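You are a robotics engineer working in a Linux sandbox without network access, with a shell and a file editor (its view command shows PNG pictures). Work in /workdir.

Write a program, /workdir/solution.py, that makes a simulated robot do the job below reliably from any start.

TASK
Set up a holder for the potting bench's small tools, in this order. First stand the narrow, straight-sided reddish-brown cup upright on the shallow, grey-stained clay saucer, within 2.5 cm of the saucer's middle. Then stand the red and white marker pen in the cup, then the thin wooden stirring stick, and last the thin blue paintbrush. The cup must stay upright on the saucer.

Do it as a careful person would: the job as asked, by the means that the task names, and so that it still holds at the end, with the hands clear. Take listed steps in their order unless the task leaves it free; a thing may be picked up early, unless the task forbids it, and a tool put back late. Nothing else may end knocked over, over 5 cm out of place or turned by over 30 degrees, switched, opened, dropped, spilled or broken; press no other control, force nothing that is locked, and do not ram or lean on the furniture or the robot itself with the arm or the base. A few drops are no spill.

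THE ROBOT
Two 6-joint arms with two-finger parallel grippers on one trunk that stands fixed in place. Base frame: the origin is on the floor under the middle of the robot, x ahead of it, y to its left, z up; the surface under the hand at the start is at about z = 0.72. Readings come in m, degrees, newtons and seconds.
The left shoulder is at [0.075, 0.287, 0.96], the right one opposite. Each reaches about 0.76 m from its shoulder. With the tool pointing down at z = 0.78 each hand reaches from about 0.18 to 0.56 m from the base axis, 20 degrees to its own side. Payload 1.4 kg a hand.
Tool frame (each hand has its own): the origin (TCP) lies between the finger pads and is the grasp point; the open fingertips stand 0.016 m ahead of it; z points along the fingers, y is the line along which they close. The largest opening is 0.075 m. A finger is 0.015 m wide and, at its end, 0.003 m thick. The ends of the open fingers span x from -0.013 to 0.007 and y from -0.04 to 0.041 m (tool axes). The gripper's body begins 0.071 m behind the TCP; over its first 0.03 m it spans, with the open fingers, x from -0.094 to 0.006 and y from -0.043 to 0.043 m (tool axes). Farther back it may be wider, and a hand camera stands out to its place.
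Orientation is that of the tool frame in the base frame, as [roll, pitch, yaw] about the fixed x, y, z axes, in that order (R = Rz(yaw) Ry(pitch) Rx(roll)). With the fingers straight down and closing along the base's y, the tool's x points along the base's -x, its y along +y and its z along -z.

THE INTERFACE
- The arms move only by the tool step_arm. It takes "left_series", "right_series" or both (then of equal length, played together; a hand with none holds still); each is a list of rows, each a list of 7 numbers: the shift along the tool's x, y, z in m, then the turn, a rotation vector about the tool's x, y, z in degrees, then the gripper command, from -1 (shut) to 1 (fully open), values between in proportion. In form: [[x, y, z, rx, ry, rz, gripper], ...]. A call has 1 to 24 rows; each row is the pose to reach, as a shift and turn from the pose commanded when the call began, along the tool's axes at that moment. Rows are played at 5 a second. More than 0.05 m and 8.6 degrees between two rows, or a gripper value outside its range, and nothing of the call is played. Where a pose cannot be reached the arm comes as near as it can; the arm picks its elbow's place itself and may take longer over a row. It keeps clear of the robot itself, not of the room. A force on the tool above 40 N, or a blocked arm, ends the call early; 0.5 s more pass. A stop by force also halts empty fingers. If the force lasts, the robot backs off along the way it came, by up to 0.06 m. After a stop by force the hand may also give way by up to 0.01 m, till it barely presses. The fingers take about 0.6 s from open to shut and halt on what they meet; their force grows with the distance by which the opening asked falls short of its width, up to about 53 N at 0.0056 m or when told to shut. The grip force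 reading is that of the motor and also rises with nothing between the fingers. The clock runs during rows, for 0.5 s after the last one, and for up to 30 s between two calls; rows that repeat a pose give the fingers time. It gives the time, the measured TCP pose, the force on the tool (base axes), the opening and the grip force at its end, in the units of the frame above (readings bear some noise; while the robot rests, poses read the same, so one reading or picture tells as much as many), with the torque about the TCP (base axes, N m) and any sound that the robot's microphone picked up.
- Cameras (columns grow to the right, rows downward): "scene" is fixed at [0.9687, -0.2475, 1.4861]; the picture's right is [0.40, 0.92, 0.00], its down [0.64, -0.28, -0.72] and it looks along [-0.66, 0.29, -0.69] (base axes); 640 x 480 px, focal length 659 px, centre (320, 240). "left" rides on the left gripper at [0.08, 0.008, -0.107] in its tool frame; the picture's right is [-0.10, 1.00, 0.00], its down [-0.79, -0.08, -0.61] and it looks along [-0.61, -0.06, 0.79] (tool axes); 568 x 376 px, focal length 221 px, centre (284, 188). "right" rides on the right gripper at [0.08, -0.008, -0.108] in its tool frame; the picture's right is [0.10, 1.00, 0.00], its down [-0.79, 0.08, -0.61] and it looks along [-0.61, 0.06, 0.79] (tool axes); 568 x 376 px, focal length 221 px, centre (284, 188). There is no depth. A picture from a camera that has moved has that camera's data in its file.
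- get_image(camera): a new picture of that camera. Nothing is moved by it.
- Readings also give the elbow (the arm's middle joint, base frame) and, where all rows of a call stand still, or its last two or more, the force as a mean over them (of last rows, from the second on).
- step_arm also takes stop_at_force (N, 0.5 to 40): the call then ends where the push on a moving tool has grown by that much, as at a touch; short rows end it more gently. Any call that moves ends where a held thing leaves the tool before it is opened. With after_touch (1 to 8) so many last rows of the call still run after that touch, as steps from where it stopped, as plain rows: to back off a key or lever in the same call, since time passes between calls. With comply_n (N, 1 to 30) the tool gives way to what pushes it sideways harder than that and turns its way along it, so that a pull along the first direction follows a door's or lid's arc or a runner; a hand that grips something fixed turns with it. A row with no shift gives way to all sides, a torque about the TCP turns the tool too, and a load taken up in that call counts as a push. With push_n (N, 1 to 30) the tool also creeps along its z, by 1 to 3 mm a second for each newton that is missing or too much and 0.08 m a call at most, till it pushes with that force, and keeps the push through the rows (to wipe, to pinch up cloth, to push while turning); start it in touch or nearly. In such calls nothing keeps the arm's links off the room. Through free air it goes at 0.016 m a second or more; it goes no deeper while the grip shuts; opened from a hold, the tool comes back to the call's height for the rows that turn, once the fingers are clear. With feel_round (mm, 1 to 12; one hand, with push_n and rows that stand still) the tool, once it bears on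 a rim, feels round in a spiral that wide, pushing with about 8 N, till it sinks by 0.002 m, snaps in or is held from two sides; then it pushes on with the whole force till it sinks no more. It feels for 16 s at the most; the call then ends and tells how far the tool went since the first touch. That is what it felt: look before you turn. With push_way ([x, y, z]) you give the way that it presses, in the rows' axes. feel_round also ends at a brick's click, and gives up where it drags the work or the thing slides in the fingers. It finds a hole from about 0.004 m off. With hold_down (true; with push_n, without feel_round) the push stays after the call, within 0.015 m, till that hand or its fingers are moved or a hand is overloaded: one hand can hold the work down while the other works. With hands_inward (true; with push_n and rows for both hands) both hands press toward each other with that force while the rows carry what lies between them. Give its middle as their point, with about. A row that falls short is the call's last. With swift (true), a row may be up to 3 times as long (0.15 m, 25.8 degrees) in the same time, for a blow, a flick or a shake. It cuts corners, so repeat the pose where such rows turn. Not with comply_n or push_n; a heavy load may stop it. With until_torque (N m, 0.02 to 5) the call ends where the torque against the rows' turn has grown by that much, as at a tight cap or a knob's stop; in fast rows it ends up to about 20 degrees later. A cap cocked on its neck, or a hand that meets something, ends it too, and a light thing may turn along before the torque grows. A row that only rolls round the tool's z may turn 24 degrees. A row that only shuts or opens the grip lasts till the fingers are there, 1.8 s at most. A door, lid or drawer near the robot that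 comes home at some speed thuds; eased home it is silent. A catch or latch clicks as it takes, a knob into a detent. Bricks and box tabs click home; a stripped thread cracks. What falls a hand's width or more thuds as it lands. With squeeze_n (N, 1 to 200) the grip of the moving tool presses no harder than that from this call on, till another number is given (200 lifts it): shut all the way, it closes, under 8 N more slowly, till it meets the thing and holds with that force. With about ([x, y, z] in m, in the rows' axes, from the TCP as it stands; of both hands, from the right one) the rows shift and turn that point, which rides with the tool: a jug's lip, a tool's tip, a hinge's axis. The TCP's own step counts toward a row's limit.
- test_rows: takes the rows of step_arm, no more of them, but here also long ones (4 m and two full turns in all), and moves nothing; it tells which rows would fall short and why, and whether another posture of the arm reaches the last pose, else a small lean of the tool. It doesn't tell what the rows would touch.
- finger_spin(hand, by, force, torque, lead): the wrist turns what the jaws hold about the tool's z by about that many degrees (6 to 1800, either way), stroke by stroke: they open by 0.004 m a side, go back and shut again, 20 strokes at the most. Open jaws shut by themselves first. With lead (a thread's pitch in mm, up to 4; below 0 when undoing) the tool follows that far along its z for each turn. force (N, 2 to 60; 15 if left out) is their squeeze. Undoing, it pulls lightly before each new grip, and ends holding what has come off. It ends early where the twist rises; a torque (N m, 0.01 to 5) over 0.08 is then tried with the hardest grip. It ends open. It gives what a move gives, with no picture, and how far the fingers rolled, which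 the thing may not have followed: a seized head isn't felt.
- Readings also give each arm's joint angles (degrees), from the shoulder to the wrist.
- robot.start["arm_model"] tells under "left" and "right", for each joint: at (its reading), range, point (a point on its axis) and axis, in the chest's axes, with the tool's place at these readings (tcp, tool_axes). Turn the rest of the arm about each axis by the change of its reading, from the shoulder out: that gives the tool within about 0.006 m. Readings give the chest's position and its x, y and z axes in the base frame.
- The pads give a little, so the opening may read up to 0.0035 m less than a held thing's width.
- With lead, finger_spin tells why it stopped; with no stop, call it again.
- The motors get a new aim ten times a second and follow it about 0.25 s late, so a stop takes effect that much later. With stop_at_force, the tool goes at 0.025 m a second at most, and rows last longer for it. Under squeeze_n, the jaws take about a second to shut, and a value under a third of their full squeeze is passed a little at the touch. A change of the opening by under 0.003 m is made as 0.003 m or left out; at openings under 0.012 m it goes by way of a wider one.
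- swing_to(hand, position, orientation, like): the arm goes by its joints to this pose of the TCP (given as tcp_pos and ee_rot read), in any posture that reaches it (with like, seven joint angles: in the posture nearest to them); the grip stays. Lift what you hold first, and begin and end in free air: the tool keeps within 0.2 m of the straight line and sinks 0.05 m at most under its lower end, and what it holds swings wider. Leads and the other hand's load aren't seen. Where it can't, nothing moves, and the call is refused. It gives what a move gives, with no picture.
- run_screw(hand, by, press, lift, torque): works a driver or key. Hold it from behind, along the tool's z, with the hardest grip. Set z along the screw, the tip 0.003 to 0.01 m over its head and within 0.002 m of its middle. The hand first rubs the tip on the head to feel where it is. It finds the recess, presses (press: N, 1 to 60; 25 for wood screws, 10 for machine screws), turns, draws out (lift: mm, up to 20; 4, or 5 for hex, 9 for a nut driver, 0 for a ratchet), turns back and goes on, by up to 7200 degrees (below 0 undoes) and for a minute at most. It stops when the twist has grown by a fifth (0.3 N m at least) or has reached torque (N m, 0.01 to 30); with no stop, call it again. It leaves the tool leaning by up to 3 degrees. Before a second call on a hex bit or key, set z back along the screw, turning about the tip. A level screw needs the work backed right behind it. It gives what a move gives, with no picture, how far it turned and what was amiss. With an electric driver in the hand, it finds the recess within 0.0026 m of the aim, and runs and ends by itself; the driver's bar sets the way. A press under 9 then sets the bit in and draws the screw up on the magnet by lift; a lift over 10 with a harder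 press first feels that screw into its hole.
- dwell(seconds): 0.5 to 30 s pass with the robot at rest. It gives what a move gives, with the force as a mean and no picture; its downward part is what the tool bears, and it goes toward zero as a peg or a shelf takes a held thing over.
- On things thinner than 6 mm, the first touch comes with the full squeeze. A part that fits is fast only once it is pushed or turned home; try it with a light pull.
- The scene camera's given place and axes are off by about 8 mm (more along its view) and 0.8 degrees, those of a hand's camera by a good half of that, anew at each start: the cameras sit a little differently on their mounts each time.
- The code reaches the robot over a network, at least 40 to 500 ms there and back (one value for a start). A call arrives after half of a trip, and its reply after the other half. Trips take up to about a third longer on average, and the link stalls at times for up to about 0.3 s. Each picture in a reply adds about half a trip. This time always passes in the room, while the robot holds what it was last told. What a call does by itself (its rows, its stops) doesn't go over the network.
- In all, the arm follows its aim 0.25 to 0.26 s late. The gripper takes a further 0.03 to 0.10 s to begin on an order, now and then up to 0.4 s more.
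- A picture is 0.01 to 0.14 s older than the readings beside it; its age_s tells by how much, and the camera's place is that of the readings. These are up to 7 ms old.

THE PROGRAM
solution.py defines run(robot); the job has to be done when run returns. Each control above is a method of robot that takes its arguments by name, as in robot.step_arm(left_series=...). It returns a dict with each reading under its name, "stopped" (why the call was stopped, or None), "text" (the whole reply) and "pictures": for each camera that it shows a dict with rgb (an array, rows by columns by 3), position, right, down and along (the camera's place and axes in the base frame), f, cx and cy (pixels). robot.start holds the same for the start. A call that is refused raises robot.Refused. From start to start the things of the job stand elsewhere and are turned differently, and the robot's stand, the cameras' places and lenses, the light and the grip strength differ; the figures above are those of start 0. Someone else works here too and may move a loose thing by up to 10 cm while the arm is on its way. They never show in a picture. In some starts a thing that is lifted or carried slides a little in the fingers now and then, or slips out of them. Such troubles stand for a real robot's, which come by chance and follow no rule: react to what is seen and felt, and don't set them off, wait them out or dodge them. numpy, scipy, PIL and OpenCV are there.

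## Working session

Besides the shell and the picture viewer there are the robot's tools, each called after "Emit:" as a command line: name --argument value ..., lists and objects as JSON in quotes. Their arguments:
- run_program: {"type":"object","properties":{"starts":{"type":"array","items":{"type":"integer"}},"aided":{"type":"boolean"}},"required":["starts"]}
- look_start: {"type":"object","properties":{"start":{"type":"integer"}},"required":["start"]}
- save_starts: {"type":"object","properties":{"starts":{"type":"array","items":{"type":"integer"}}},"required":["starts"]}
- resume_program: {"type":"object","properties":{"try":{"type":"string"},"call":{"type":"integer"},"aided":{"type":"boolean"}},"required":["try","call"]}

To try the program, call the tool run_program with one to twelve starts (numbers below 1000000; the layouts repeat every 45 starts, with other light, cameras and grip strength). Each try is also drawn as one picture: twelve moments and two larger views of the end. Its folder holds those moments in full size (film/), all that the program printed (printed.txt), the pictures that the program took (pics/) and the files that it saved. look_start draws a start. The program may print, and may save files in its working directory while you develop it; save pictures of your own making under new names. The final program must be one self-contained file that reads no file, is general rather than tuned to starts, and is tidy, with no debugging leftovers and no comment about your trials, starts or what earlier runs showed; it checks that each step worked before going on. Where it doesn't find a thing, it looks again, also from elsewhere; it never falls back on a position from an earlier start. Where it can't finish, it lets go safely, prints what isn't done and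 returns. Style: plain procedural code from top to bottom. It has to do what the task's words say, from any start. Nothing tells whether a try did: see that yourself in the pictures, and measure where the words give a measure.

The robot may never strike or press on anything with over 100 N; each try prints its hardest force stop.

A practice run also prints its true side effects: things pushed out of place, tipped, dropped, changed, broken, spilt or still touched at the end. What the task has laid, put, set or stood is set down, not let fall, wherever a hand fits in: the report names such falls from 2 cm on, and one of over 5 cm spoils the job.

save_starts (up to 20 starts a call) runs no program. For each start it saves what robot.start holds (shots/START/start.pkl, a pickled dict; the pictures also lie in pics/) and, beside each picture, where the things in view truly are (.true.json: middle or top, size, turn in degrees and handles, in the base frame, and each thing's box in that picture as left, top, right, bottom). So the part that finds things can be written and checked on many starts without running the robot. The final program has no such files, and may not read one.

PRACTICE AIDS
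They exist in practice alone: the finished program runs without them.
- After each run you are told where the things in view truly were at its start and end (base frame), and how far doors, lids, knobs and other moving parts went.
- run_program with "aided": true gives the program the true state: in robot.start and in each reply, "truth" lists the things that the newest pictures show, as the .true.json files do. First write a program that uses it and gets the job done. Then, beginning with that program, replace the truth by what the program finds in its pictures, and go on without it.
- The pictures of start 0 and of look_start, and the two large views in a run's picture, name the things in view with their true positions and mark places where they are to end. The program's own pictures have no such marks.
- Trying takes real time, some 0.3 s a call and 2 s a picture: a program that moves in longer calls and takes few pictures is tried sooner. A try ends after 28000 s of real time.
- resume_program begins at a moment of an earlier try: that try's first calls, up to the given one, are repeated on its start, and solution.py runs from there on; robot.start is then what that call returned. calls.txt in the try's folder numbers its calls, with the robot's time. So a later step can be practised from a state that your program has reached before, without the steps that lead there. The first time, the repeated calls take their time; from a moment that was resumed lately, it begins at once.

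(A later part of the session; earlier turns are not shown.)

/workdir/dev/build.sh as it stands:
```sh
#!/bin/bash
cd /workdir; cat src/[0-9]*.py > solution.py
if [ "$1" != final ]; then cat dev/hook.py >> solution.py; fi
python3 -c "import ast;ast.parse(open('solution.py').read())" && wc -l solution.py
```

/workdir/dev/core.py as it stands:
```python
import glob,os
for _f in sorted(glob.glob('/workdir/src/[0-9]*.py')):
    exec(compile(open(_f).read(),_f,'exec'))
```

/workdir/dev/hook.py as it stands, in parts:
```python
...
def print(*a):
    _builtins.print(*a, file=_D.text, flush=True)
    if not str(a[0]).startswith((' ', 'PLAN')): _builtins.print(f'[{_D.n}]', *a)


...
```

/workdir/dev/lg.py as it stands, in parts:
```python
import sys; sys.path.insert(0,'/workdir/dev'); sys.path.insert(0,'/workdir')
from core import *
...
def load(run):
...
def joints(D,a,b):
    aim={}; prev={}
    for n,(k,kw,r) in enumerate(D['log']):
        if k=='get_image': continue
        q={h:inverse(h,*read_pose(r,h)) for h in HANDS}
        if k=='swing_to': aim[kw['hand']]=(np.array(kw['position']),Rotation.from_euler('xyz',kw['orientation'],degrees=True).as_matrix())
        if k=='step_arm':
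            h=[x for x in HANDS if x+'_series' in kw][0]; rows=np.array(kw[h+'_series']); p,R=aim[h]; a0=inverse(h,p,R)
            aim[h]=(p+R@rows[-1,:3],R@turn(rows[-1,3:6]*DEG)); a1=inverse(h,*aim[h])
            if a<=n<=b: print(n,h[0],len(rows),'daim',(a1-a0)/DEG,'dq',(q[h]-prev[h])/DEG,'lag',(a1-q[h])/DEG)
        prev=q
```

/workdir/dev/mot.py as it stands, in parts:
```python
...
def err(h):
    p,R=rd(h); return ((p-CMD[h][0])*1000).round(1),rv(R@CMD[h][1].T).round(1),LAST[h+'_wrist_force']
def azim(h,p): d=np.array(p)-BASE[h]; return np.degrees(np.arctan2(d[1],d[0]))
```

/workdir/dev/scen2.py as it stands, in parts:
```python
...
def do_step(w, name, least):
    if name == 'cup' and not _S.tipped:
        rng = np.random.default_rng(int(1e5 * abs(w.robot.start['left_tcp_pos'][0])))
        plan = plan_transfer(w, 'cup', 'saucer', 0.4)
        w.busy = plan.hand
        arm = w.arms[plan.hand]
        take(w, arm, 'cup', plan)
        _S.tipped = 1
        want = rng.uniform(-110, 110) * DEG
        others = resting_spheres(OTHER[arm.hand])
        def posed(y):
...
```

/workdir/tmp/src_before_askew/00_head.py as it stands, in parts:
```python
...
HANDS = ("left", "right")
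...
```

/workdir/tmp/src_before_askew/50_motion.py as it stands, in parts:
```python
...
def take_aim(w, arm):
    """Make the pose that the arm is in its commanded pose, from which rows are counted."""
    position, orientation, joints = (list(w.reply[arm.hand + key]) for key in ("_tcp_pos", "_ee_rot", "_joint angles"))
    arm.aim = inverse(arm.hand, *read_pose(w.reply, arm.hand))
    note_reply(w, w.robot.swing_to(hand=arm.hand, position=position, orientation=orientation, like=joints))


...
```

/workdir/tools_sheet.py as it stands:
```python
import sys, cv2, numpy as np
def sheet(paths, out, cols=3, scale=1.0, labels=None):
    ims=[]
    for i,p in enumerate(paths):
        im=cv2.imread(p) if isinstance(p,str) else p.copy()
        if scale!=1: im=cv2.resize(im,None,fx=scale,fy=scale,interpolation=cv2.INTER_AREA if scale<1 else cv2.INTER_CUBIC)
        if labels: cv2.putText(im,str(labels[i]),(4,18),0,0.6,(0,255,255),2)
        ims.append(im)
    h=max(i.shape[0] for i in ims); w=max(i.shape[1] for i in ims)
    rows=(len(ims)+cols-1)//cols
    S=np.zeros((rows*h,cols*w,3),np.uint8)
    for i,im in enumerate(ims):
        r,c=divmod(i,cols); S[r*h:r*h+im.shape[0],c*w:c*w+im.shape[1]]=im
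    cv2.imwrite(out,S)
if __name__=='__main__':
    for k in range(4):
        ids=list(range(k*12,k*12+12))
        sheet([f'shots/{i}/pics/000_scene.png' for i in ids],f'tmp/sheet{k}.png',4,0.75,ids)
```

Emit:
run_program --starts '[609,612,616,617,618,619,620,621]' --aided true

```text
start 609: the program ran to its end; ended at 738 s after 249 calls; force stops 0; side effects: none; picture: runs/021_start609/film.png
truly, at the start (base frame, m): stick cup middle [0.667, -0.012, 0.76], turned 122.0 degrees; clay saucer middle [0.549, 0.082, 0.73], turned 121.0 degrees; marker pen middle [0.433, -0.114, 0.729], turned 19.0 degrees; stirring stick middle [0.615, 0.205, 0.724], turned -135.0 degrees; art brush middle [0.345, 0.011, 0.725], turned 104.0 degrees; mixing beaker middle [0.354, -0.566, 0.775], turned -135.0 degrees; index card middle [0.269, -0.403, 0.721], turned -128.0 degrees; sponge middle [0.156, -0.509, 0.736]; ink pad middle [0.403, -0.318, 0.728], turned -135.0 degrees; desk fan vanes middle [0.669, -0.492, 0.985], turned to 0.0 degrees (shut 0.0, open 180.0); dial middle [0.548, -0.286, 0.768], turned to 0.0 degrees (shut 0.0, open 355.0); rubber stamp middle [0.456, -0.194, 0.759], turned -144.0 degrees; desk fan middle [0.648, -0.527, 0.919], turned 149.0 degrees; kitchen timer middle [0.548, -0.286, 0.737], turned -135.0 degrees
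truly, at the end (base frame, m): stick cup middle [0.551, 0.081, 0.765], turned -20.0 degrees; clay saucer middle [0.549, 0.082, 0.73], turned 121.0 degrees; marker pen middle [0.433, -0.114, 0.729], turned 19.0 degrees; stirring stick middle [0.615, 0.205, 0.724], turned -135.0 degrees; art brush middle [0.345, 0.011, 0.725], turned 104.0 degrees; index card middle [0.269, -0.403, 0.721], turned -128.0 degrees; ink pad middle [0.403, -0.318, 0.728], turned -135.0 degrees; sponge middle [0.156, -0.509, 0.736]; rubber stamp middle [0.456, -0.194, 0.759], turned -144.0 degrees; mixing beaker middle [0.354, -0.566, 0.775], turned -135.0 degrees; dial middle [0.548, -0.286, 0.768], turned to 0.0 degrees (shut 0.0, open 355.0); kitchen timer middle [0.548, -0.286, 0.737], turned -135.0 degrees
truly, parts that move: desk fan vanes turns from 0 (shut) to 180 (open) degrees: 0 at the start, 0 to 0 on the way, 0 at the end; dial turns from 0 (shut) to 355 (open) degrees: 0 at the start, 0 to 0 on the way, 0 at the end; desk fan speed dial turns from 0 (shut) to 120 (open) degrees: 0 at the start, 0 to 0 on the way, 0 at the end; bench scale tare button slides from 0 (shut) to 2 (open) mm: -0 at the start, -0 to -0 on the way, -0 at the end; thermostat dial turns from 0 (shut) to 180 (open) degrees: 0 at the start, 0 to 0 on the way, 0 at the end; printer power key slides from 0 (shut) to 4 (open) mm: -0 at the start, -0 to -0 on the way, -0 at the end
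[45] Interrupted: the right arm stopped: stopped in row 8 (right hand): the held thing left the tool; the commanded pose is now the measured one.
[88] Interrupted: the left arm stopped: stopped in row 10 (left hand): the held thing left the tool; the commanded pose is now the measured one.
[125] Interrupted: the right arm stopped: it fell short.
[167] SCENARIO gap 0.05
[173] Interrupted: SCENARIO cup toppled toward 96 (wanted 144) at [587.  52.].
[205] ENDS propped q0.38 rev=True mouth az 73: l26 bottom: s-21 r-23 r-17 r-17 r-20 s-21
[249] SCENARIO cup done
[249] END calls 249 sim 738s real 1470s cpu 301s peak 301MB

start 612: the program ran to its end; ended at 363 s after 123 calls; force stops 0; side effects: none; picture: runs/021_start612/film.png
truly, at the start (base frame, m): stick cup middle [0.465, -0.154, 0.76], turned -131.0 degrees; clay saucer middle [0.48, 0.158, 0.73], turned -41.0 degrees; marker pen middle [0.377, -0.049, 0.729], turned -94.0 degrees; stirring stick middle [0.579, 0.17, 0.724], turned -135.0 degrees; art brush middle [0.231, 0.011, 0.725], turned 70.0 degrees; mixing beaker middle [0.318, -0.601, 0.775], turned -135.0 degrees; index card middle [0.233, -0.438, 0.721], turned -128.0 degrees; ink pad middle [0.368, -0.353, 0.728], turned -135.0 degrees; dial middle [0.513, -0.322, 0.768], turned to 0.0 degrees (shut 0.0, open 355.0); rubber stamp middle [0.421, -0.23, 0.759], turned -144.0 degrees; desk fan vanes middle [0.634, -0.527, 0.985], turned to 0.0 degrees (shut 0.0, open 180.0); kitchen timer middle [0.513, -0.322, 0.737], turned -135.0 degrees; desk fan middle [0.613, -0.563, 0.919], turned 149.0 degrees
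truly, at the end (base frame, m): stick cup middle [0.484, 0.157, 0.765], turned -32.0 degrees; clay saucer middle [0.48, 0.158, 0.73], turned -41.0 degrees; marker pen middle [0.377, -0.049, 0.729], turned -94.0 degrees; stirring stick middle [0.579, 0.17, 0.724], turned -135.0 degrees; art brush middle [0.231, 0.011, 0.725], turned 70.0 degrees; index card middle [0.233, -0.438, 0.721], turned -128.0 degrees; ink pad middle [0.368, -0.353, 0.728], turned -135.0 degrees; rubber stamp middle [0.421, -0.23, 0.759], turned -144.0 degrees; dial middle [0.513, -0.322, 0.768], turned to 0.0 degrees (shut 0.0, open 355.0); mixing beaker middle [0.318, -0.601, 0.775], turned -135.0 degrees; kitchen timer middle [0.513, -0.322, 0.737], turned -135.0 degrees
truly, parts that move: dial turns from 0 (shut) to 355 (open) degrees: 0 at the start, 0 to 0 on the way, 0 at the end; desk fan vanes turns from 0 (shut) to 180 (open) degrees: 0 at the start, 0 to 0 on the way, 0 at the end; bench scale tare button slides from 0 (shut) to 2 (open) mm: -0 at the start, -0 to -0 on the way, -0 at the end; desk fan speed dial turns from 0 (shut) to 120 (open) degrees: 0 at the start, 0 to 0 on the way, 0 at the end
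[46] SCENARIO gap 0.02
[52] Interrupted: SCENARIO cup toppled toward 83 (wanted 87) at [479. 140.].
[85] ENDS propped q0.43 rev=True mouth az 84: l43 l42 bottom: s-18 r-7 r4 s-18
[123] SCENARIO cup done
[123] END calls 123 sim 362s real 923s cpu 158s peak 305MB

start 616: the program ran to its end; ended at 367 s after 133 calls; force stops 0; side effects: none; picture: runs/021_start616/film.png
truly, at the start (base frame, m): stick cup middle [0.604, -0.167, 0.76], turned 16.0 degrees; clay saucer middle [0.48, 0.026, 0.73], turned 34.0 degrees; marker pen middle [0.243, -0.161, 0.729], turned -114.0 degrees; stirring stick middle [0.579, 0.17, 0.724], turned -135.0 degrees; art brush middle [0.252, 0.054, 0.725], turned -122.0 degrees; mixing beaker middle [0.318, -0.601, 0.775], turned -135.0 degrees; index card middle [0.233, -0.438, 0.721], turned -128.0 degrees; sponge middle [0.12, -0.544, 0.736]; ink pad middle [0.368, -0.353, 0.728], turned -135.0 degrees; desk fan vanes middle [0.634, -0.527, 0.985], turned to 0.0 degrees (shut 0.0, open 180.0); dial middle [0.513, -0.322, 0.768], turned to 0.0 degrees (shut 0.0, open 355.0); rubber stamp middle [0.421, -0.23, 0.759], turned -144.0 degrees; kitchen timer middle [0.513, -0.322, 0.737], turned -135.0 degrees; desk fan middle [0.613, -0.563, 0.919], turned 149.0 degrees
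truly, at the end (base frame, m): stick cup middle [0.479, 0.026, 0.765], turned -39.0 degrees; clay saucer middle [0.479, 0.026, 0.73], turned 34.0 degrees; marker pen middle [0.243, -0.161, 0.729], turned -114.0 degrees; stirring stick middle [0.579, 0.17, 0.724], turned -135.0 degrees; art brush middle [0.252, 0.054, 0.725], turned -122.0 degrees; index card middle [0.233, -0.438, 0.721], turned -128.0 degrees; ink pad middle [0.368, -0.353, 0.728], turned -135.0 degrees; rubber stamp middle [0.421, -0.23, 0.759], turned -144.0 degrees; sponge middle [0.12, -0.544, 0.736]; dial middle [0.513, -0.322, 0.768], turned to 0.0 degrees (shut 0.0, open 355.0); mixing beaker middle [0.318, -0.601, 0.775], turned -135.0 degrees; kitchen timer middle [0.513, -0.322, 0.737], turned -135.0 degrees
truly, parts that move: desk fan vanes turns from 0 (shut) to 180 (open) degrees: 0 at the start, 0 to 0 on the way, 0 at the end; dial turns from 0 (shut) to 355 (open) degrees: 0 at the start, 0 to 0 on the way, 0 at the end; bench scale tare button slides from 0 (shut) to 2 (open) mm: -0 at the start, -0 to -0 on the way, -0 at the end; desk fan speed dial turns from 0 (shut) to 120 (open) degrees: 0 at the start, 0 to 0 on the way, 0 at the end; printer print key slides from 0 (shut) to 4 (open) mm: -0 at the start, -0 to -0 on the way, -0 at the end; thermostat dial turns from 0 (shut) to 180 (open) degrees: 0 at the start, 0 to 0 on the way, 0 at the end; printer power key slides from 0 (shut) to 4 (open) mm: -0 at the start, -0 to -0 on the way, -0 at the end
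[48] SCENARIO gap 0.04
[54] Interrupted: SCENARIO cup toppled toward 142 (wanted 123) at [501. -12.].
[65] Interrupted: the left arm stopped: it fell short.
[96] ENDS propped q0.52 rev=False mouth az 128: l47 l29 l35 bottom: s-17 s-17
[133] SCENARIO cup done
[133] END calls 133 sim 367s real 960s cpu 163s peak 307MB

start 617: the program ran to its end; ended at 364 s after 121 calls; force stops 0; side effects: none; picture: runs/021_start617/film.png
truly, at the start (base frame, m): stick cup middle [0.561, -0.202, 0.76], turned 92.0 degrees; clay saucer middle [0.448, 0.136, 0.73], turned 161.0 degrees; marker pen middle [0.386, -0.062, 0.729], turned 158.0 degrees; stirring stick middle [0.579, 0.17, 0.724], turned -135.0 degrees; art brush middle [0.273, -0.105, 0.725], turned 108.0 degrees; rubber stamp middle [0.421, -0.23, 0.759], turned -144.0 degrees; ink pad middle [0.368, -0.353, 0.728], turned -135.0 degrees; dial middle [0.513, -0.322, 0.768], turned to 0.0 degrees (shut 0.0, open 355.0); kitchen timer middle [0.513, -0.322, 0.737], turned -135.0 degrees; index card middle [0.233, -0.438, 0.721], turned -128.0 degrees; desk fan vanes middle [0.634, -0.527, 0.985], turned to 0.0 degrees (shut 0.0, open 180.0); mixing beaker middle [0.318, -0.601, 0.775], turned -135.0 degrees
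truly, at the end (base frame, m): stick cup middle [0.448, 0.136, 0.765], turned 0.0 degrees; clay saucer middle [0.448, 0.136, 0.73], turned 161.0 degrees; marker pen middle [0.386, -0.062, 0.729], turned 158.0 degrees; stirring stick middle [0.579, 0.17, 0.724], turned -135.0 degrees; art brush middle [0.273, -0.105, 0.725], turned 108.0 degrees; index card middle [0.233, -0.438, 0.721], turned -128.0 degrees; ink pad middle [0.368, -0.353, 0.728], turned -135.0 degrees; rubber stamp middle [0.421, -0.23, 0.759], turned -144.0 degrees; sponge middle [0.12, -0.544, 0.736]; dial middle [0.513, -0.322, 0.768], turned to 0.0 degrees (shut 0.0, open 355.0); mixing beaker middle [0.318, -0.601, 0.775], turned -135.0 degrees; kitchen timer middle [0.513, -0.322, 0.737], turned -135.0 degrees
truly, parts that move: dial turns from 0 (shut) to 355 (open) degrees: 0 at the start, 0 to 0 on the way, 0 at the end; desk fan vanes turns from 0 (shut) to 180 (open) degrees: 0 at the start, 0 to 0 on the way, 0 at the end; bench scale tare button slides from 0 (shut) to 2 (open) mm: -0 at the start, -0 to -0 on the way, -0 at the end; desk fan speed dial turns from 0 (shut) to 120 (open) degrees: 0 at the start, 0 to 0 on the way, 0 at the end; printer print key slides from 0 (shut) to 4 (open) mm: -0 at the start, -0 to -0 on the way, -0 at the end; printer power key slides from 0 (shut) to 4 (open) mm: -0 at the start, -0 to -0 on the way, -0 at the end; thermostat dial turns from 0 (shut) to 180 (open) degrees: 0 at the start, 0 to 0 on the way, 0 at the end
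[45] SCENARIO gap 0.02
[51] Interrupted: SCENARIO cup toppled toward -194 (wanted 108) at [453. 115.].
[83] ENDS propped q0.61 rev=False mouth az 166: l47 l74 l38 l62 r54 r67 r40 bottom: s-17 s-17
[121] SCENARIO cup done
[121] END calls 121 sim 363s real 959s cpu 160s peak 301MB

start 618: the program ran to its end; ended at 401 s after 124 calls; force stops 0; side effects: none; picture: runs/021_start618/film.png
truly, at the start (base frame, m): stick cup middle [0.714, -0.13, 0.76], turned 100.0 degrees; clay saucer middle [0.523, -0.058, 0.73], turned 143.0 degrees; marker pen middle [0.33, -0.24, 0.729], turned -134.0 degrees; stirring stick middle [0.615, 0.135, 0.724], turned -135.0 degrees; art brush middle [0.284, -0.051, 0.725], turned 179.0 degrees; rubber stamp middle [0.456, -0.265, 0.759], turned -144.0 degrees; ink pad middle [0.403, -0.389, 0.728], turned -135.0 degrees; dial middle [0.548, -0.357, 0.768], turned to 0.0 degrees (shut 0.0, open 355.0); index card middle [0.269, -0.474, 0.721], turned -128.0 degrees; kitchen timer middle [0.548, -0.357, 0.737], turned -135.0 degrees
truly, at the end (base frame, m): stick cup middle [0.522, -0.06, 0.765], turned 89.0 degrees; clay saucer middle [0.523, -0.058, 0.73], turned 143.0 degrees; marker pen middle [0.33, -0.24, 0.729], turned -134.0 degrees; stirring stick middle [0.615, 0.135, 0.724], turned -135.0 degrees; art brush middle [0.284, -0.051, 0.725], turned 179.0 degrees; index card middle [0.269, -0.474, 0.721], turned -128.0 degrees; ink pad middle [0.403, -0.389, 0.728], turned -135.0 degrees; rubber stamp middle [0.456, -0.265, 0.759], turned -144.0 degrees; sponge middle [0.156, -0.58, 0.736]; dial middle [0.548, -0.357, 0.768], turned to 0.0 degrees (shut 0.0, open 355.0); mixing beaker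 middle [0.354, -0.636, 0.775], turned -135.0 degrees; kitchen timer middle [0.548, -0.357, 0.737], turned -135.0 degrees
truly, parts that move: dial turns from 0 (shut) to 355 (open) degrees: 0 at the start, 0 to 0 on the way, 0 at the end; bench scale tare button slides from 0 (shut) to 2 (open) mm: -0 at the start, -0 to -0 on the way, -0 at the end; desk fan vanes turns from 0 (shut) to 180 (open) degrees: 0 at the start, 0 to 0 on the way, 0 at the end; desk fan speed dial turns from 0 (shut) to 120 (open) degrees: 0 at the start, 0 to 0 on the way, 0 at the end; printer print key slides from 0 (shut) to 4 (open) mm: -0 at the start, -0 to -0 on the way, -0 at the end; thermostat dial turns from 0 (shut) to 180 (open) degrees: 0 at the start, 0 to 0 on the way, 0 at the end
[46] SCENARIO gap 0.02
[52] Interrupted: SCENARIO cup toppled toward -222 (wanted 159) at [540. -63.].
[84] ENDS propped q0.69 rev=False mouth az 140: l62 l80 l33 l50 l46 r68 r61 bottom:
[124] SCENARIO cup done
[124] END calls 124 sim 400s real 1010s cpu 160s peak 311MB

start 619: the program ran to its end; ended at 360 s after 122 calls; force stops 0; side effects: none; picture: runs/021_start619/film.png
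truly, at the start (base frame, m): stick cup middle [0.699, -0.003, 0.76], turned 18.0 degrees; clay saucer middle [0.556, 0.06, 0.73], turned 139.0 degrees; marker pen middle [0.489, -0.095, 0.729], turned -23.0 degrees; stirring stick middle [0.615, 0.206, 0.724], turned -135.0 degrees; art brush middle [0.405, 0.165, 0.725], turned 85.0 degrees; rubber stamp middle [0.456, -0.194, 0.759], turned -144.0 degrees; ink pad middle [0.403, -0.318, 0.728], turned -135.0 degrees; index card middle [0.269, -0.403, 0.721], turned -128.0 degrees; dial middle [0.548, -0.286, 0.768], turned to 0.0 degrees (shut 0.0, open 355.0); kitchen timer middle [0.548, -0.286, 0.737], turned -135.0 degrees
truly, at the end (base frame, m): stick cup middle [0.56, 0.06, 0.765], turned -84.0 degrees; clay saucer middle [0.556, 0.06, 0.73], turned 139.0 degrees; marker pen middle [0.489, -0.095, 0.729], turned -23.0 degrees; stirring stick middle [0.615, 0.206, 0.724], turned -135.0 degrees; art brush middle [0.405, 0.165, 0.725], turned 85.0 degrees; index card middle [0.269, -0.403, 0.721], turned -128.0 degrees; ink pad middle [0.403, -0.318, 0.728], turned -135.0 degrees; sponge middle [0.156, -0.509, 0.736]; rubber stamp middle [0.456, -0.194, 0.759], turned -144.0 degrees; mixing beaker middle [0.354, -0.566, 0.775], turned -135.0 degrees; dial middle [0.548, -0.286, 0.768], turned to 0.0 degrees (shut 0.0, open 355.0); kitchen timer middle [0.548, -0.286, 0.737], turned -135.0 degrees
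truly, parts that move: dial turns from 0 (shut) to 355 (open) degrees: 0 at the start, 0 to 0 on the way, 0 at the end; desk fan vanes turns from 0 (shut) to 180 (open) degrees: 0 at the start, 0 to 0 on the way, 0 at the end; desk fan speed dial turns from 0 (shut) to 120 (open) degrees: 0 at the start, 0 to 0 on the way, 0 at the end; bench scale tare button slides from 0 (shut) to 2 (open) mm: -0 at the start, -0 to -0 on the way, -0 at the end; thermostat dial turns from 0 (shut) to 180 (open) degrees: 0 at the start, 0 to 0 on the way, 0 at the end
[46] SCENARIO gap 0.02
[51] Interrupted: SCENARIO cup toppled toward -204 (wanted 157) at [574.  49.].
[83] ENDS propped q0.62 rev=False mouth az 129: l86 l55 l28 bottom:
[122] SCENARIO cup done
[122] END calls 122 sim 360s real 940s cpu 157s peak 308MB

start 620: the program ran to its end; ended at 494 s after 167 calls; force stops 0; side effects: none; picture: runs/021_start620/film.png
truly, at the start (base frame, m): stick cup middle [0.61, -0.206, 0.76], turned -151.0 degrees; clay saucer middle [0.531, 0.043, 0.73], turned -32.0 degrees; marker pen middle [0.431, -0.075, 0.729], turned 128.0 degrees; stirring stick middle [0.615, 0.205, 0.724], turned -135.0 degrees; art brush middle [0.311, 0.082, 0.725], turned 51.0 degrees; mixing beaker middle [0.354, -0.566, 0.775], turned -135.0 degrees; sponge middle [0.156, -0.509, 0.736]; index card middle [0.269, -0.403, 0.721], turned -128.0 degrees; ink pad middle [0.403, -0.318, 0.728], turned -135.0 degrees; desk fan vanes middle [0.669, -0.492, 0.985], turned to 0.0 degrees (shut 0.0, open 180.0); rubber stamp middle [0.456, -0.194, 0.759], turned -144.0 degrees; dial middle [0.548, -0.286, 0.768], turned to 0.0 degrees (shut 0.0, open 355.0); desk fan middle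 [0.648, -0.527, 0.919], turned 149.0 degrees; kitchen timer middle [0.548, -0.286, 0.737], turned -135.0 degrees
truly, at the end (base frame, m): stick cup middle [0.532, 0.041, 0.765], turned 88.0 degrees; clay saucer middle [0.532, 0.044, 0.73], turned -32.0 degrees; marker pen middle [0.431, -0.075, 0.729], turned 128.0 degrees; stirring stick middle [0.615, 0.205, 0.724], turned -135.0 degrees; art brush middle [0.311, 0.082, 0.725], turned 51.0 degrees; index card middle [0.269, -0.403, 0.721], turned -128.0 degrees; ink pad middle [0.403, -0.318, 0.728], turned -135.0 degrees; sponge middle [0.156, -0.509, 0.736]; rubber stamp middle [0.456, -0.194, 0.759], turned -144.0 degrees; mixing beaker middle [0.354, -0.566, 0.775], turned -135.0 degrees; dial middle [0.548, -0.286, 0.768], turned to 0.0 degrees (shut 0.0, open 355.0); kitchen timer middle [0.548, -0.286, 0.737], turned -135.0 degrees
truly, parts that move: desk fan vanes turns from 0 (shut) to 180 (open) degrees: 0 at the start, 0 to 0 on the way, 0 at the end; dial turns from 0 (shut) to 355 (open) degrees: 0 at the start, 0 to 0 on the way, 0 at the end; desk fan speed dial turns from 0 (shut) to 120 (open) degrees: 0 at the start, 0 to 0 on the way, 0 at the end; printer print key slides from 0 (shut) to 4 (open) mm: -0 at the start, -0 to -0 on the way, -0 at the end; printer power key slides from 0 (shut) to 4 (open) mm: -0 at the start, -0 to -0 on the way, -0 at the end; thermostat dial turns from 0 (shut) to 180 (open) degrees: 0 at the start, 0 to 0 on the way, 0 at the end; bench scale tare button slides from 0 (shut) to 2 (open) mm: -0 at the start, -0 to -0 on the way, -0 at the end
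[46] SCENARIO gap 0.06
[52] Interrupted: SCENARIO cup toppled toward 145 (wanted 107) at [545. -18.].
[85] ENDS propped q0.51 rev=False mouth az 144: l50 l32 l-25 l70 r40 bottom:
[95] Interrupted: the left arm stopped: stopped in row 7 (left hand): the held thing left the tool; the commanded pose is now the measured one.
[125] ENDS propped q0.55 rev=False mouth az 148: l56 l56 l48 l9 bottom:
[167] SCENARIO cup done
[167] END calls 167 sim 494s real 1213s cpu 219s peak 308MB

start 621: the program ran to its end; ended at 375 s after 127 calls; force stops 0; side effects: none; picture: runs/021_start621/film.png
truly, at the start (base frame, m): stick cup middle [0.606, -0.197, 0.76], turned -57.0 degrees; clay saucer middle [0.535, -0.003, 0.73], turned -61.0 degrees; marker pen middle [0.385, -0.165, 0.729], turned 85.0 degrees; stirring stick middle [0.579, 0.099, 0.724], turned -135.0 degrees; art brush middle [0.363, 0.012, 0.725], turned -127.0 degrees; rubber stamp middle [0.421, -0.3, 0.759], turned -144.0 degrees; ink pad middle [0.368, -0.424, 0.728], turned -135.0 degrees; dial middle [0.513, -0.392, 0.768], turned to 0.0 degrees (shut 0.0, open 355.0); kitchen timer middle [0.513, -0.392, 0.737], turned -135.0 degrees; index card middle [0.233, -0.509, 0.721], turned -128.0 degrees
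truly, at the end (base frame, m): stick cup middle [0.539, -0.003, 0.765], turned -104.0 degrees; clay saucer middle [0.534, -0.003, 0.73], turned -61.0 degrees; marker pen middle [0.385, -0.165, 0.729], turned 85.0 degrees; stirring stick middle [0.579, 0.099, 0.724], turned -135.0 degrees; art brush middle [0.363, 0.012, 0.725], turned -127.0 degrees; ink pad middle [0.368, -0.424, 0.728], turned -135.0 degrees; rubber stamp middle [0.421, -0.3, 0.759], turned -144.0 degrees; index card middle [0.233, -0.509, 0.721], turned -128.0 degrees; dial middle [0.513, -0.392, 0.768], turned to 0.0 degrees (shut 0.0, open 355.0); kitchen timer middle [0.513, -0.392, 0.737], turned -135.0 degrees
truly, parts that move: dial turns from 0 (shut) to 355 (open) degrees: 0 at the start, 0 to 0 on the way, 0 at the end; bench scale tare button slides from 0 (shut) to 2 (open) mm: -0 at the start, -0 to -0 on the way, -0 at the end; desk fan vanes turns from 0 (shut) to 180 (open) degrees: 0 at the start, 0 to 0 on the way, 0 at the end; desk fan speed dial turns from 0 (shut) to 120 (open) degrees: 0 at the start, 0 to 0 on the way, 0 at the end; thermostat dial turns from 0 (shut) to 180 (open) degrees: 0 at the start, 0 to 0 on the way, 0 at the end; printer power key slides from 0 (shut) to 4 (open) mm: -0 at the start, -0 to -0 on the way, -0 at the end; printer print key slides from 0 (shut) to 4 (open) mm: -0 at the start, -0 to -0 on the way, -0 at the end
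[45] SCENARIO gap 0.04
[51] Interrupted: SCENARIO cup toppled toward -219 (wanted 110) at [547. -42.].
[84] ENDS propped q0.56 rev=False mouth az 143: l52 l42 l-17 l66 bottom: s-9 s-9
[127] SCENARIO cup done
[127] END calls 127 sim 375s real 876s cpu 148s peak 309MB
```

```bash
cd /workdir && cat > dev/t_short.py <<'EOF'
import sys; sys.path.insert(0,'/workdir/dev')
from lg import *
for run,n in (('021_start609',125),('021_start616',65),('020_start609',333)):
    D=load(run); print(run)
    for i in range(n-4,n+1):
        k,kw,r=D['log'][i]
        print(i,k,[x for x in kw if 'series' in x or x=='camera'],r.get('stopped'),(r.get('text') or '')[:260].replace('\n',' ') if i>=n-2 and k=='step_arm' else '')
        if k=='step_arm':
            for h in HANDS: print('    ',h,r[h+'_tcp_pos'],r[h+'_joint angles'],r[h+'_wrist_force'])
    joints(D,n-4,n)
EOF
python3 dev/t_short.py; grep -l "fell short" runs/01[3-9]*/printed.txt runs/02*/printed.txt
```

```text
021_start609
121 step_arm ['right_series'] None 
     left [0.1992, 0.2999, 1.0014] [0.9, -30.1, 0.0, 120.8, 77.5, 90.5, -1.0] [-1.8, -1.9, -3.3]
     right [0.197, -0.3011, 0.9991] [-0.7, -25.3, 0.0, 119.0, 80.3, 89.3, -1.9] [-0.1, 1.5, -2.4]
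122 get_image ['camera'] None 
123 step_arm ['right_series'] None time: 390.6 left_tcp_pos: [0.1993, 0.2999, 1.0014] left_ee_rot: [179.3, 11.8, 178.1] left_wrist_force: [-1.3, -0.7, -2.2] left_torque: [0.05, -0.04, -0.07] left_grip_width: 0.075 left_grasp_force: 0.0 left_joint angles: [0.9, -30.1, 0.0, 120.8, 77.5, 90.5, -1.
     left [0.1993, 0.2999, 1.0014] [0.9, -30.1, 0.0, 120.8, 77.5, 90.5, -1.0] [-1.3, -0.7, -2.2]
     right [0.4879, -0.1993, 0.9847] [10.7, 21.3, 0.0, 79.9, 51.4, 81.5, -6.3] [-2.9, -1.5, -1.2]
124 step_arm ['right_series'] None time: 394.4 left_tcp_pos: [0.1993, 0.2999, 1.0014] left_ee_rot: [179.3, 11.8, 178.1] left_wrist_force: [-1.0, -2.4, -1.8] left_torque: [0.06, -0.01, -0.01] left_grip_width: 0.075 left_grasp_force: 0.1 left_joint angles: [0.9, -30.1, 0.0, 120.8, 77.5, 90.5, -1.
     left [0.1993, 0.2999, 1.0014] [0.9, -30.1, 0.0, 120.8, 77.5, 90.5, -1.0] [-1.0, -2.4, -1.8]
     right [0.6726, -0.0084, 0.8452] [22.1, 70.4, 0.0, 38.5, 19.6, 73.1, -11.5] [-6.8, -2.2, 1.1]
125 swing_to [] None 
121 r 12 daim [-8.26 -9.04 -7.42 29.38  5.97 29.62] dq [-7.98 -9.55 -6.5  29.05  5.37 28.8 ] lag [-0.22  1.07 -2.46  1.18  0.53  0.99]
123 r 16 daim [ 11.25  47.27 -39.7  -28.7    7.85  -5.3 ] dq [ 11.36  46.62 -39.07 -28.91   7.84  -4.47] lag [-0.32  1.72 -3.09  1.38  0.54  0.16]
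124 r 16 daim [ 11.44  51.24 -46.1  -29.15   7.94  -4.99] dq [ 11.45  49.01 -41.16 -31.92   8.26  -5.09] lag [-0.33  3.94 -8.02  4.15  0.22  0.27]
021_start616
61 get_image ['camera'] None 
62 step_arm ['left_series'] None 
     left [0.2797, 0.0772, 0.9579] [59.5, 2.6, 0.0, 110.1, 58.5, 130.5, 72.8] [1.8, -3.1, 0.8]
     right [0.1977, -0.2984, 1.0005] [2.1, -28.6, 0.0, 120.3, 78.5, 91.7, 2.0] [2.2, 1.2, 0.7]
63 get_image ['camera'] None 
64 step_arm ['left_series'] None time: 190.9 left_tcp_pos: [0.4238, 0.0666, 0.9669] left_ee_rot: [178.7, 6.7, -137.3] left_wrist_force: [-5.0, 2.5, -2.2] left_torque: [0.05, 0.0, 0.01] left_grip_width: 0.075 left_grasp_force: 0.0 left_joint angles: [29.8, 41.6, 0.0, 50.0, 87.7, 96.8, 72.5] le
     left [0.4238, 0.0666, 0.9669] [29.8, 41.6, 0.0, 50.0, 87.7, 96.8, 72.5] [-5.0, 2.5, -2.2]
     right [0.1977, -0.2984, 1.0005] [2.1, -28.6, 0.0, 120.3, 78.5, 91.7, 2.0] [1.4, 0.4, 2.0]
65 swing_to [] None 
62 l 19 daim [-19.49 -23.43  34.77 -21.85  41.46 -63.42] dq [-19.63 -22.24  33.78 -21.19  41.38 -63.62] lag [-0.21 -0.62  0.58 -0.36  0.49 -0.41]
64 l 14 daim [ 32.11  44.8  -69.28  33.53 -36.88   1.22] dq [ 29.72  38.88 -60.    29.12 -33.75   0.38] lag [ 2.18  5.31 -8.7   4.05 -2.64  0.42]
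020_start609
329 get_image ['camera'] None 
330 step_arm ['right_series'] None 
     left [0.199, 0.3009, 1.002] [0.8, -30.4, 0.0, 120.8, 77.6, 90.7, -0.8] [-0.1, -0.8, -2.7]
     right [0.2597, -0.064, 0.9406] [56.4, 5.2, 0.0, 107.9, 59.5, 115.8, 67.1] [1.8, 2.7, 1.0]
331 get_image ['camera'] None 
332 step_arm ['right_series'] None time: 1069.4 left_tcp_pos: [0.199, 0.3009, 1.002] left_ee_rot: [179.1, 12.1, 178.3] left_wrist_force: [-0.8, -0.8, -1.5] left_torque: [0.02, -0.02, -0.03] left_grip_width: 0.075 left_grasp_force: 0.1 left_joint angles: [0.8, -30.4, 0.0, 120.8, 77.6, 90.7, -0.8
     left [0.199, 0.3009, 1.002] [0.8, -30.4, 0.0, 120.8, 77.6, 90.7, -0.8] [-0.8, -0.8, -1.5]
     right [0.4236, -0.0882, 0.9746] [26.2, 38.0, 0.0, 54.5, 87.6, 94.6, 77.2] [-5.2, -4.2, -2.5]
333 swing_to [] None 
330 r 12 daim [  6.72  -4.56  13.1   -8.14 -22.07  35.54] dq [  6.76  -3.72  12.55  -8.39 -21.96  35.52] lag [-1.32  1.87 -3.4   1.61  1.28  1.07]
332 r 15 daim [-34.19  40.58 -65.47  34.51  24.64  11.29] dq [-30.2   32.69 -53.3   28.01  21.18  10.  ] lag [ -5.3    9.76 -15.57   8.1    4.75   2.36]
runs/020_start609/printed.txt
runs/021_start609/printed.txt
runs/021_start616/printed.txt
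```

```bash
cd /workdir && dev/build.sh final && cp solution.py tmp/final_v3.py && cat src/20_bench.py && python3 -m pyflakes solution.py; grep -n "truth\|open(\|pickle\|SCENARIO" solution.py; awk 'length>130' solution.py | wc -l
```

```text
1477 solution.py


# ---------------------------------------------------------------- where the hands truly are

MATCH_ERROR = 0.0006
JOINT_OFFSET = np.array([0.7, 0.5, 0.7, 3, 2.5, 2.5]) * DEG
POSE_OFFSET = np.repeat([0.004, 0.3 * DEG], 3)
TOOL_DOWN = np.array([0, 0, 100, 80, 0, 0]) * DEG
JOINT_PLAY = np.array([0.2, 0.3, 0.3, 0.5, 0.5, 0.5]) * DEG
POSE_PLAY = np.repeat([0.002, 0.3 * DEG], 3)
LENS_DOUBT = np.array([0.005, 0.005, 0.009])
FINGER_BACK = np.array([(12, 2.3), (7, 3.2), (0, 4.5), (-11, 6.4), (-20, 9.6), (-32, 14.5), (-44, 19.5)]) / 1000  # z, thickness
FINGER_SLOPE = np.array([(-8, 12.6), (-12, 8.2), (-16, 3.7), (-20, -1.5), (-27, -12.4), (-34, -23)]) / 1000  # x, z


def flatten(view):
    """The bench's fine texture as seen from straight above, and where the view shows it."""
    sight = MAP - view.t.astype(np.float32)
    ahead = sight @ view.R.astype(np.float32)
    depth = np.maximum(ahead[..., 2], 0.02)
    pixels = ahead[..., :2] * (float(view.f) / depth)[..., None] + view.centre.astype(np.float32)
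    seen = cv2.remap(cv2.erode(view.bench_coloured, np.ones((5, 5), np.uint8)), pixels, None, cv2.INTER_NEAREST) > 0
    seen &= (depth > 0.02) & (-sight[..., 2] > 0.3 * norm(sight))
    sharp, soft = (cv2.remap(from_bytes(m), pixels, None, cv2.INTER_LINEAR) for m in view.maps[:2, LIGHT])
    softness = np.clip((MAP_STEP * float(view.f) / depth - 1) / 1.5, 0, 1)
    weight = seen.astype(np.float32)
    light = (sharp + softness * (soft - sharp)) * weight
    fine, coarse = (cv2.GaussianBlur(light, (0, 0), s) / np.maximum(cv2.GaussianBlur(weight, (0, 0), s), 1e-3) for s in (1, 7))
    return Record(texture=(fine - coarse) * weight, seen=seen)


def extend_map(w, view):
    part = flatten(view)
    new = part.seen & ~w.map.seen
    w.map.texture[new], w.map.seen[new] = part.texture[new], True


def match_patches(w, view, half, reach, stride):
    """Where patches of the view seem to lie on the bench, and where the map has them."""
    part = flatten(view)
    filled, mapped = (cv2.blur(m.seen.astype(np.float32), (2 * half + 1,) * 2) for m in (part, w.map))
    edge = half + reach
    pairs = []
    for i, j in np.argwhere(((filled > 0.85) & (mapped > 0.6))[edge:-edge:stride, edge:-edge:stride]) * stride + edge:
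        likeness = cv2.matchTemplate(w.map.texture[i - edge:i + edge + 1, j - edge:j + edge + 1],
                                     part.texture[i - half:i + half + 1, j - half:j + half + 1], cv2.TM_CCOEFF_NORMED)
        _, peak, _, (b, a) = cv2.minMaxLoc(likeness)
        if peak > 0.45 and 0 < min(a, b) and max(a, b) < 2 * reach:
            before, after = likeness[[a - 1, a], [b, b - 1]], likeness[[a + 1, a], [b, b + 1]]
            shift = np.array([a, b]) - reach + (before - after) / (2 * (before + after) - 4 * peak - 1e-9)
            pairs.append([MAP[i, j], MAP[i, j] + np.r_[shift * MAP_STEP, 0]])
    return np.reshape(pairs, (-1, 2, 3)).swapaxes(0, 1)


def gap_covariance(hand, first, second):
    """How the gaps between read and true pose go together; each row is a posture and its age.

    The joints' offsets turn the tool, but hardly shift it while it points down.
    """
    near = np.exp(-norm(first[:, None] - second[None]) / 1.5)
    levers = [jacobian(hand, q[:, :6]) - jacobian(hand, TOOL_DOWN) * (np.arange(6) < 3)[:, None] for q in (first, second)]
    blocks = np.einsum("aik,abk,bjk->aibj", levers[0], JOINT_OFFSET**2 + near[..., None] * JOINT_PLAY**2, levers[1])
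    return blocks.reshape(6 * len(first), -1) + np.kron(near, np.diag(POSE_PLAY**2)) + np.kron(near**0, np.diag(POSE_OFFSET**2))


def sighted_postures(arm):
    return np.array([np.r_[view.q, 0.03 * age] for age, view in enumerate(reversed(arm.sights))])[::-1]


def expected_gap(arm, q):
    """The gap from read to true pose at those motor angles, as the matched pictures imply."""
    if not arm.sights:
        return np.zeros_like(q)
    known = sighted_postures(arm)
    doubt = gap_covariance(arm.hand, known, known) + block_diag(*(view.doubt for view in arm.sights))
    weights = np.linalg.solve(doubt, np.concatenate([view.gap for view in arm.sights]))
    asked = np.pad(q.reshape(-1, 6), ((0, 0), (0, 1)))
    return (gap_covariance(arm.hand, asked, known) @ weights).reshape(q.shape)


def true_pose(arm):
    return displaced(forward(arm.hand, arm.q), expected_gap(arm, arm.q))


def motor_angles(arm, pose):
    q = inverse(arm.hand, *pose)
    for _ in range(3):
        q = inverse(arm.hand, *displaced(pose, -expected_gap(arm, q)))
    return q


def place_camera(arm, view, gap):
    p, R = displaced(forward(arm.hand, view.q), gap)
    view.t, view.R = p + R @ arm.lens, R @ arm.mount[1]


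def match_errors(arm, view, gap, points):
    place_camera(arm, view, gap)
    return (back_project(view, view.matched) - points)[:, :2].ravel() / MATCH_ERROR


def register(w, arm, view):
    """Place a hand's picture on the map. If it shows enough of the bench, it counts as a sight of the hand."""
    gap = guess = expected_gap(arm, view.q)
    for half, reach, stride in ((16, 72, 14), (14, 10, 12), (12, 4, 10))[len(arm.sights) > 2:]:
        place_camera(arm, view, gap)
        seeming, points = match_patches(w, view, half, reach, stride)
        agree = np.zeros(len(points), bool)
        if len(points) >= 10:
            agree = cv2.findHomography(seeming[:, :2], points[:, :2], cv2.RANSAC, reach * 0.0001 + 0.0012)[1][:, 0] > 0
        if agree.sum() < 10:
            break
        view.matched, view.points = project(view, seeming[agree]), points[agree]
        solved = least_squares(lambda x: np.r_[match_errors(arm, view, x, view.points), (x - guess) / (10 * POSE_PLAY)],
                               gap, loss="soft_l1", x_scale=POSE_PLAY)
        gap = solved.x
    view.exact = agree.sum() >= max(30, len(agree) / 2)
    if view.exact:
        view.gap, view.doubt = gap, 6 * np.linalg.inv(solved.jac.T @ solved.jac) + np.diag((0.15 * POSE_PLAY) ** 2)
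        arm.sights.append(Record(**{**vars(view), "maps": None, "bench_coloured": None}))
    place_camera(arm, view, expected_gap(arm, view.q))


def find_lens(arm, views):
    """The camera's true place in the tool frame, from the outline of the open fingers."""
    probes = []
    for side in (1, -1):
        face = side * FULL_OPENING / 2
        probes += [[(0.007, face + side * thickness, z), (0, side, 0.3)] for z, thickness in FINGER_BACK]
        probes += [[(x, face + side * 0.0005, z), (0, -side, 0)] for x, z in FINGER_SLOPE]
        probes += [[(0.007, face + side * 0.0015, 0.015), (0.6, 0, 0.8)]]
    points, outward = np.swapaxes(probes, 0, 1)
    camera = Record(t=np.zeros(3), R=arm.mount[1], f=views[0].f, centre=views[0].centre)
    outward = unit(project(camera, points - arm.lens + 1e-4 * outward) - project(camera, points - arm.lens))

    def score(x, blur):
        pixels, step = project(camera, points - arm.mount[0] - (x @ camera.R.T)[:, None]), (1.2 + blur) * outward
        contrast = [read_maps(view, pixels + step, LIGHT, blur) - read_maps(view, pixels - step, LIGHT, blur) for view in views]
        return np.clip(contrast, -0.2, 0.7).mean((0, 2)) - 0.002 * norm(x / LENS_DOUBT) ** 2

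    starts = RNG.uniform(-3.5, 3.5, (40000, 3)) * LENS_DOUBT
    x = starts[np.argmax(in_batches(lambda x: score(x, 2), starts, 2000))]
    return arm.mount[0] + camera.R @ climb(score, x, 0.4 * LENS_DOUBT, (2, 1, 1, 0, 0, 0), 1000)[0]


def true_up_scene_camera(w, scene):
    """The scene camera's pose at which the hands' pictures agree with a flat bench and with the arms."""
    arms = [arm for arm in w.arms.values() if arm.sights]
    sights = [(arm, view, project(scene, view.points)) for arm in arms for view in arm.sights]
    doubt = block_diag(*(gap_covariance(arm.hand, sighted_postures(arm), sighted_postures(arm)) for arm in arms))
    whiten = np.linalg.inv(np.linalg.cholesky(block_diag(np.diag(np.repeat([0.01, 0.8 * DEG], 3) ** 2), doubt)))

    def errors(x):
        camera = shifted(scene, x[:6])
        scale = (camera.t[2] - BENCH) / (scene.t[2] - BENCH)
        matches = [match_errors(arm, view, gap, back_project(camera, pixels)) / (2 * scale)
                   for (arm, view, pixels), gap in zip(sights, x[6:].reshape(-1, 6))]
        return np.concatenate([whiten @ x] + matches)

    start = np.concatenate([np.zeros(6)] + [view.gap for _, view, _ in sights])
    return shifted(scene, least_squares(errors, start, x_scale=0.003).x[:6])
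0
python3.13: No module named pyflakes
```

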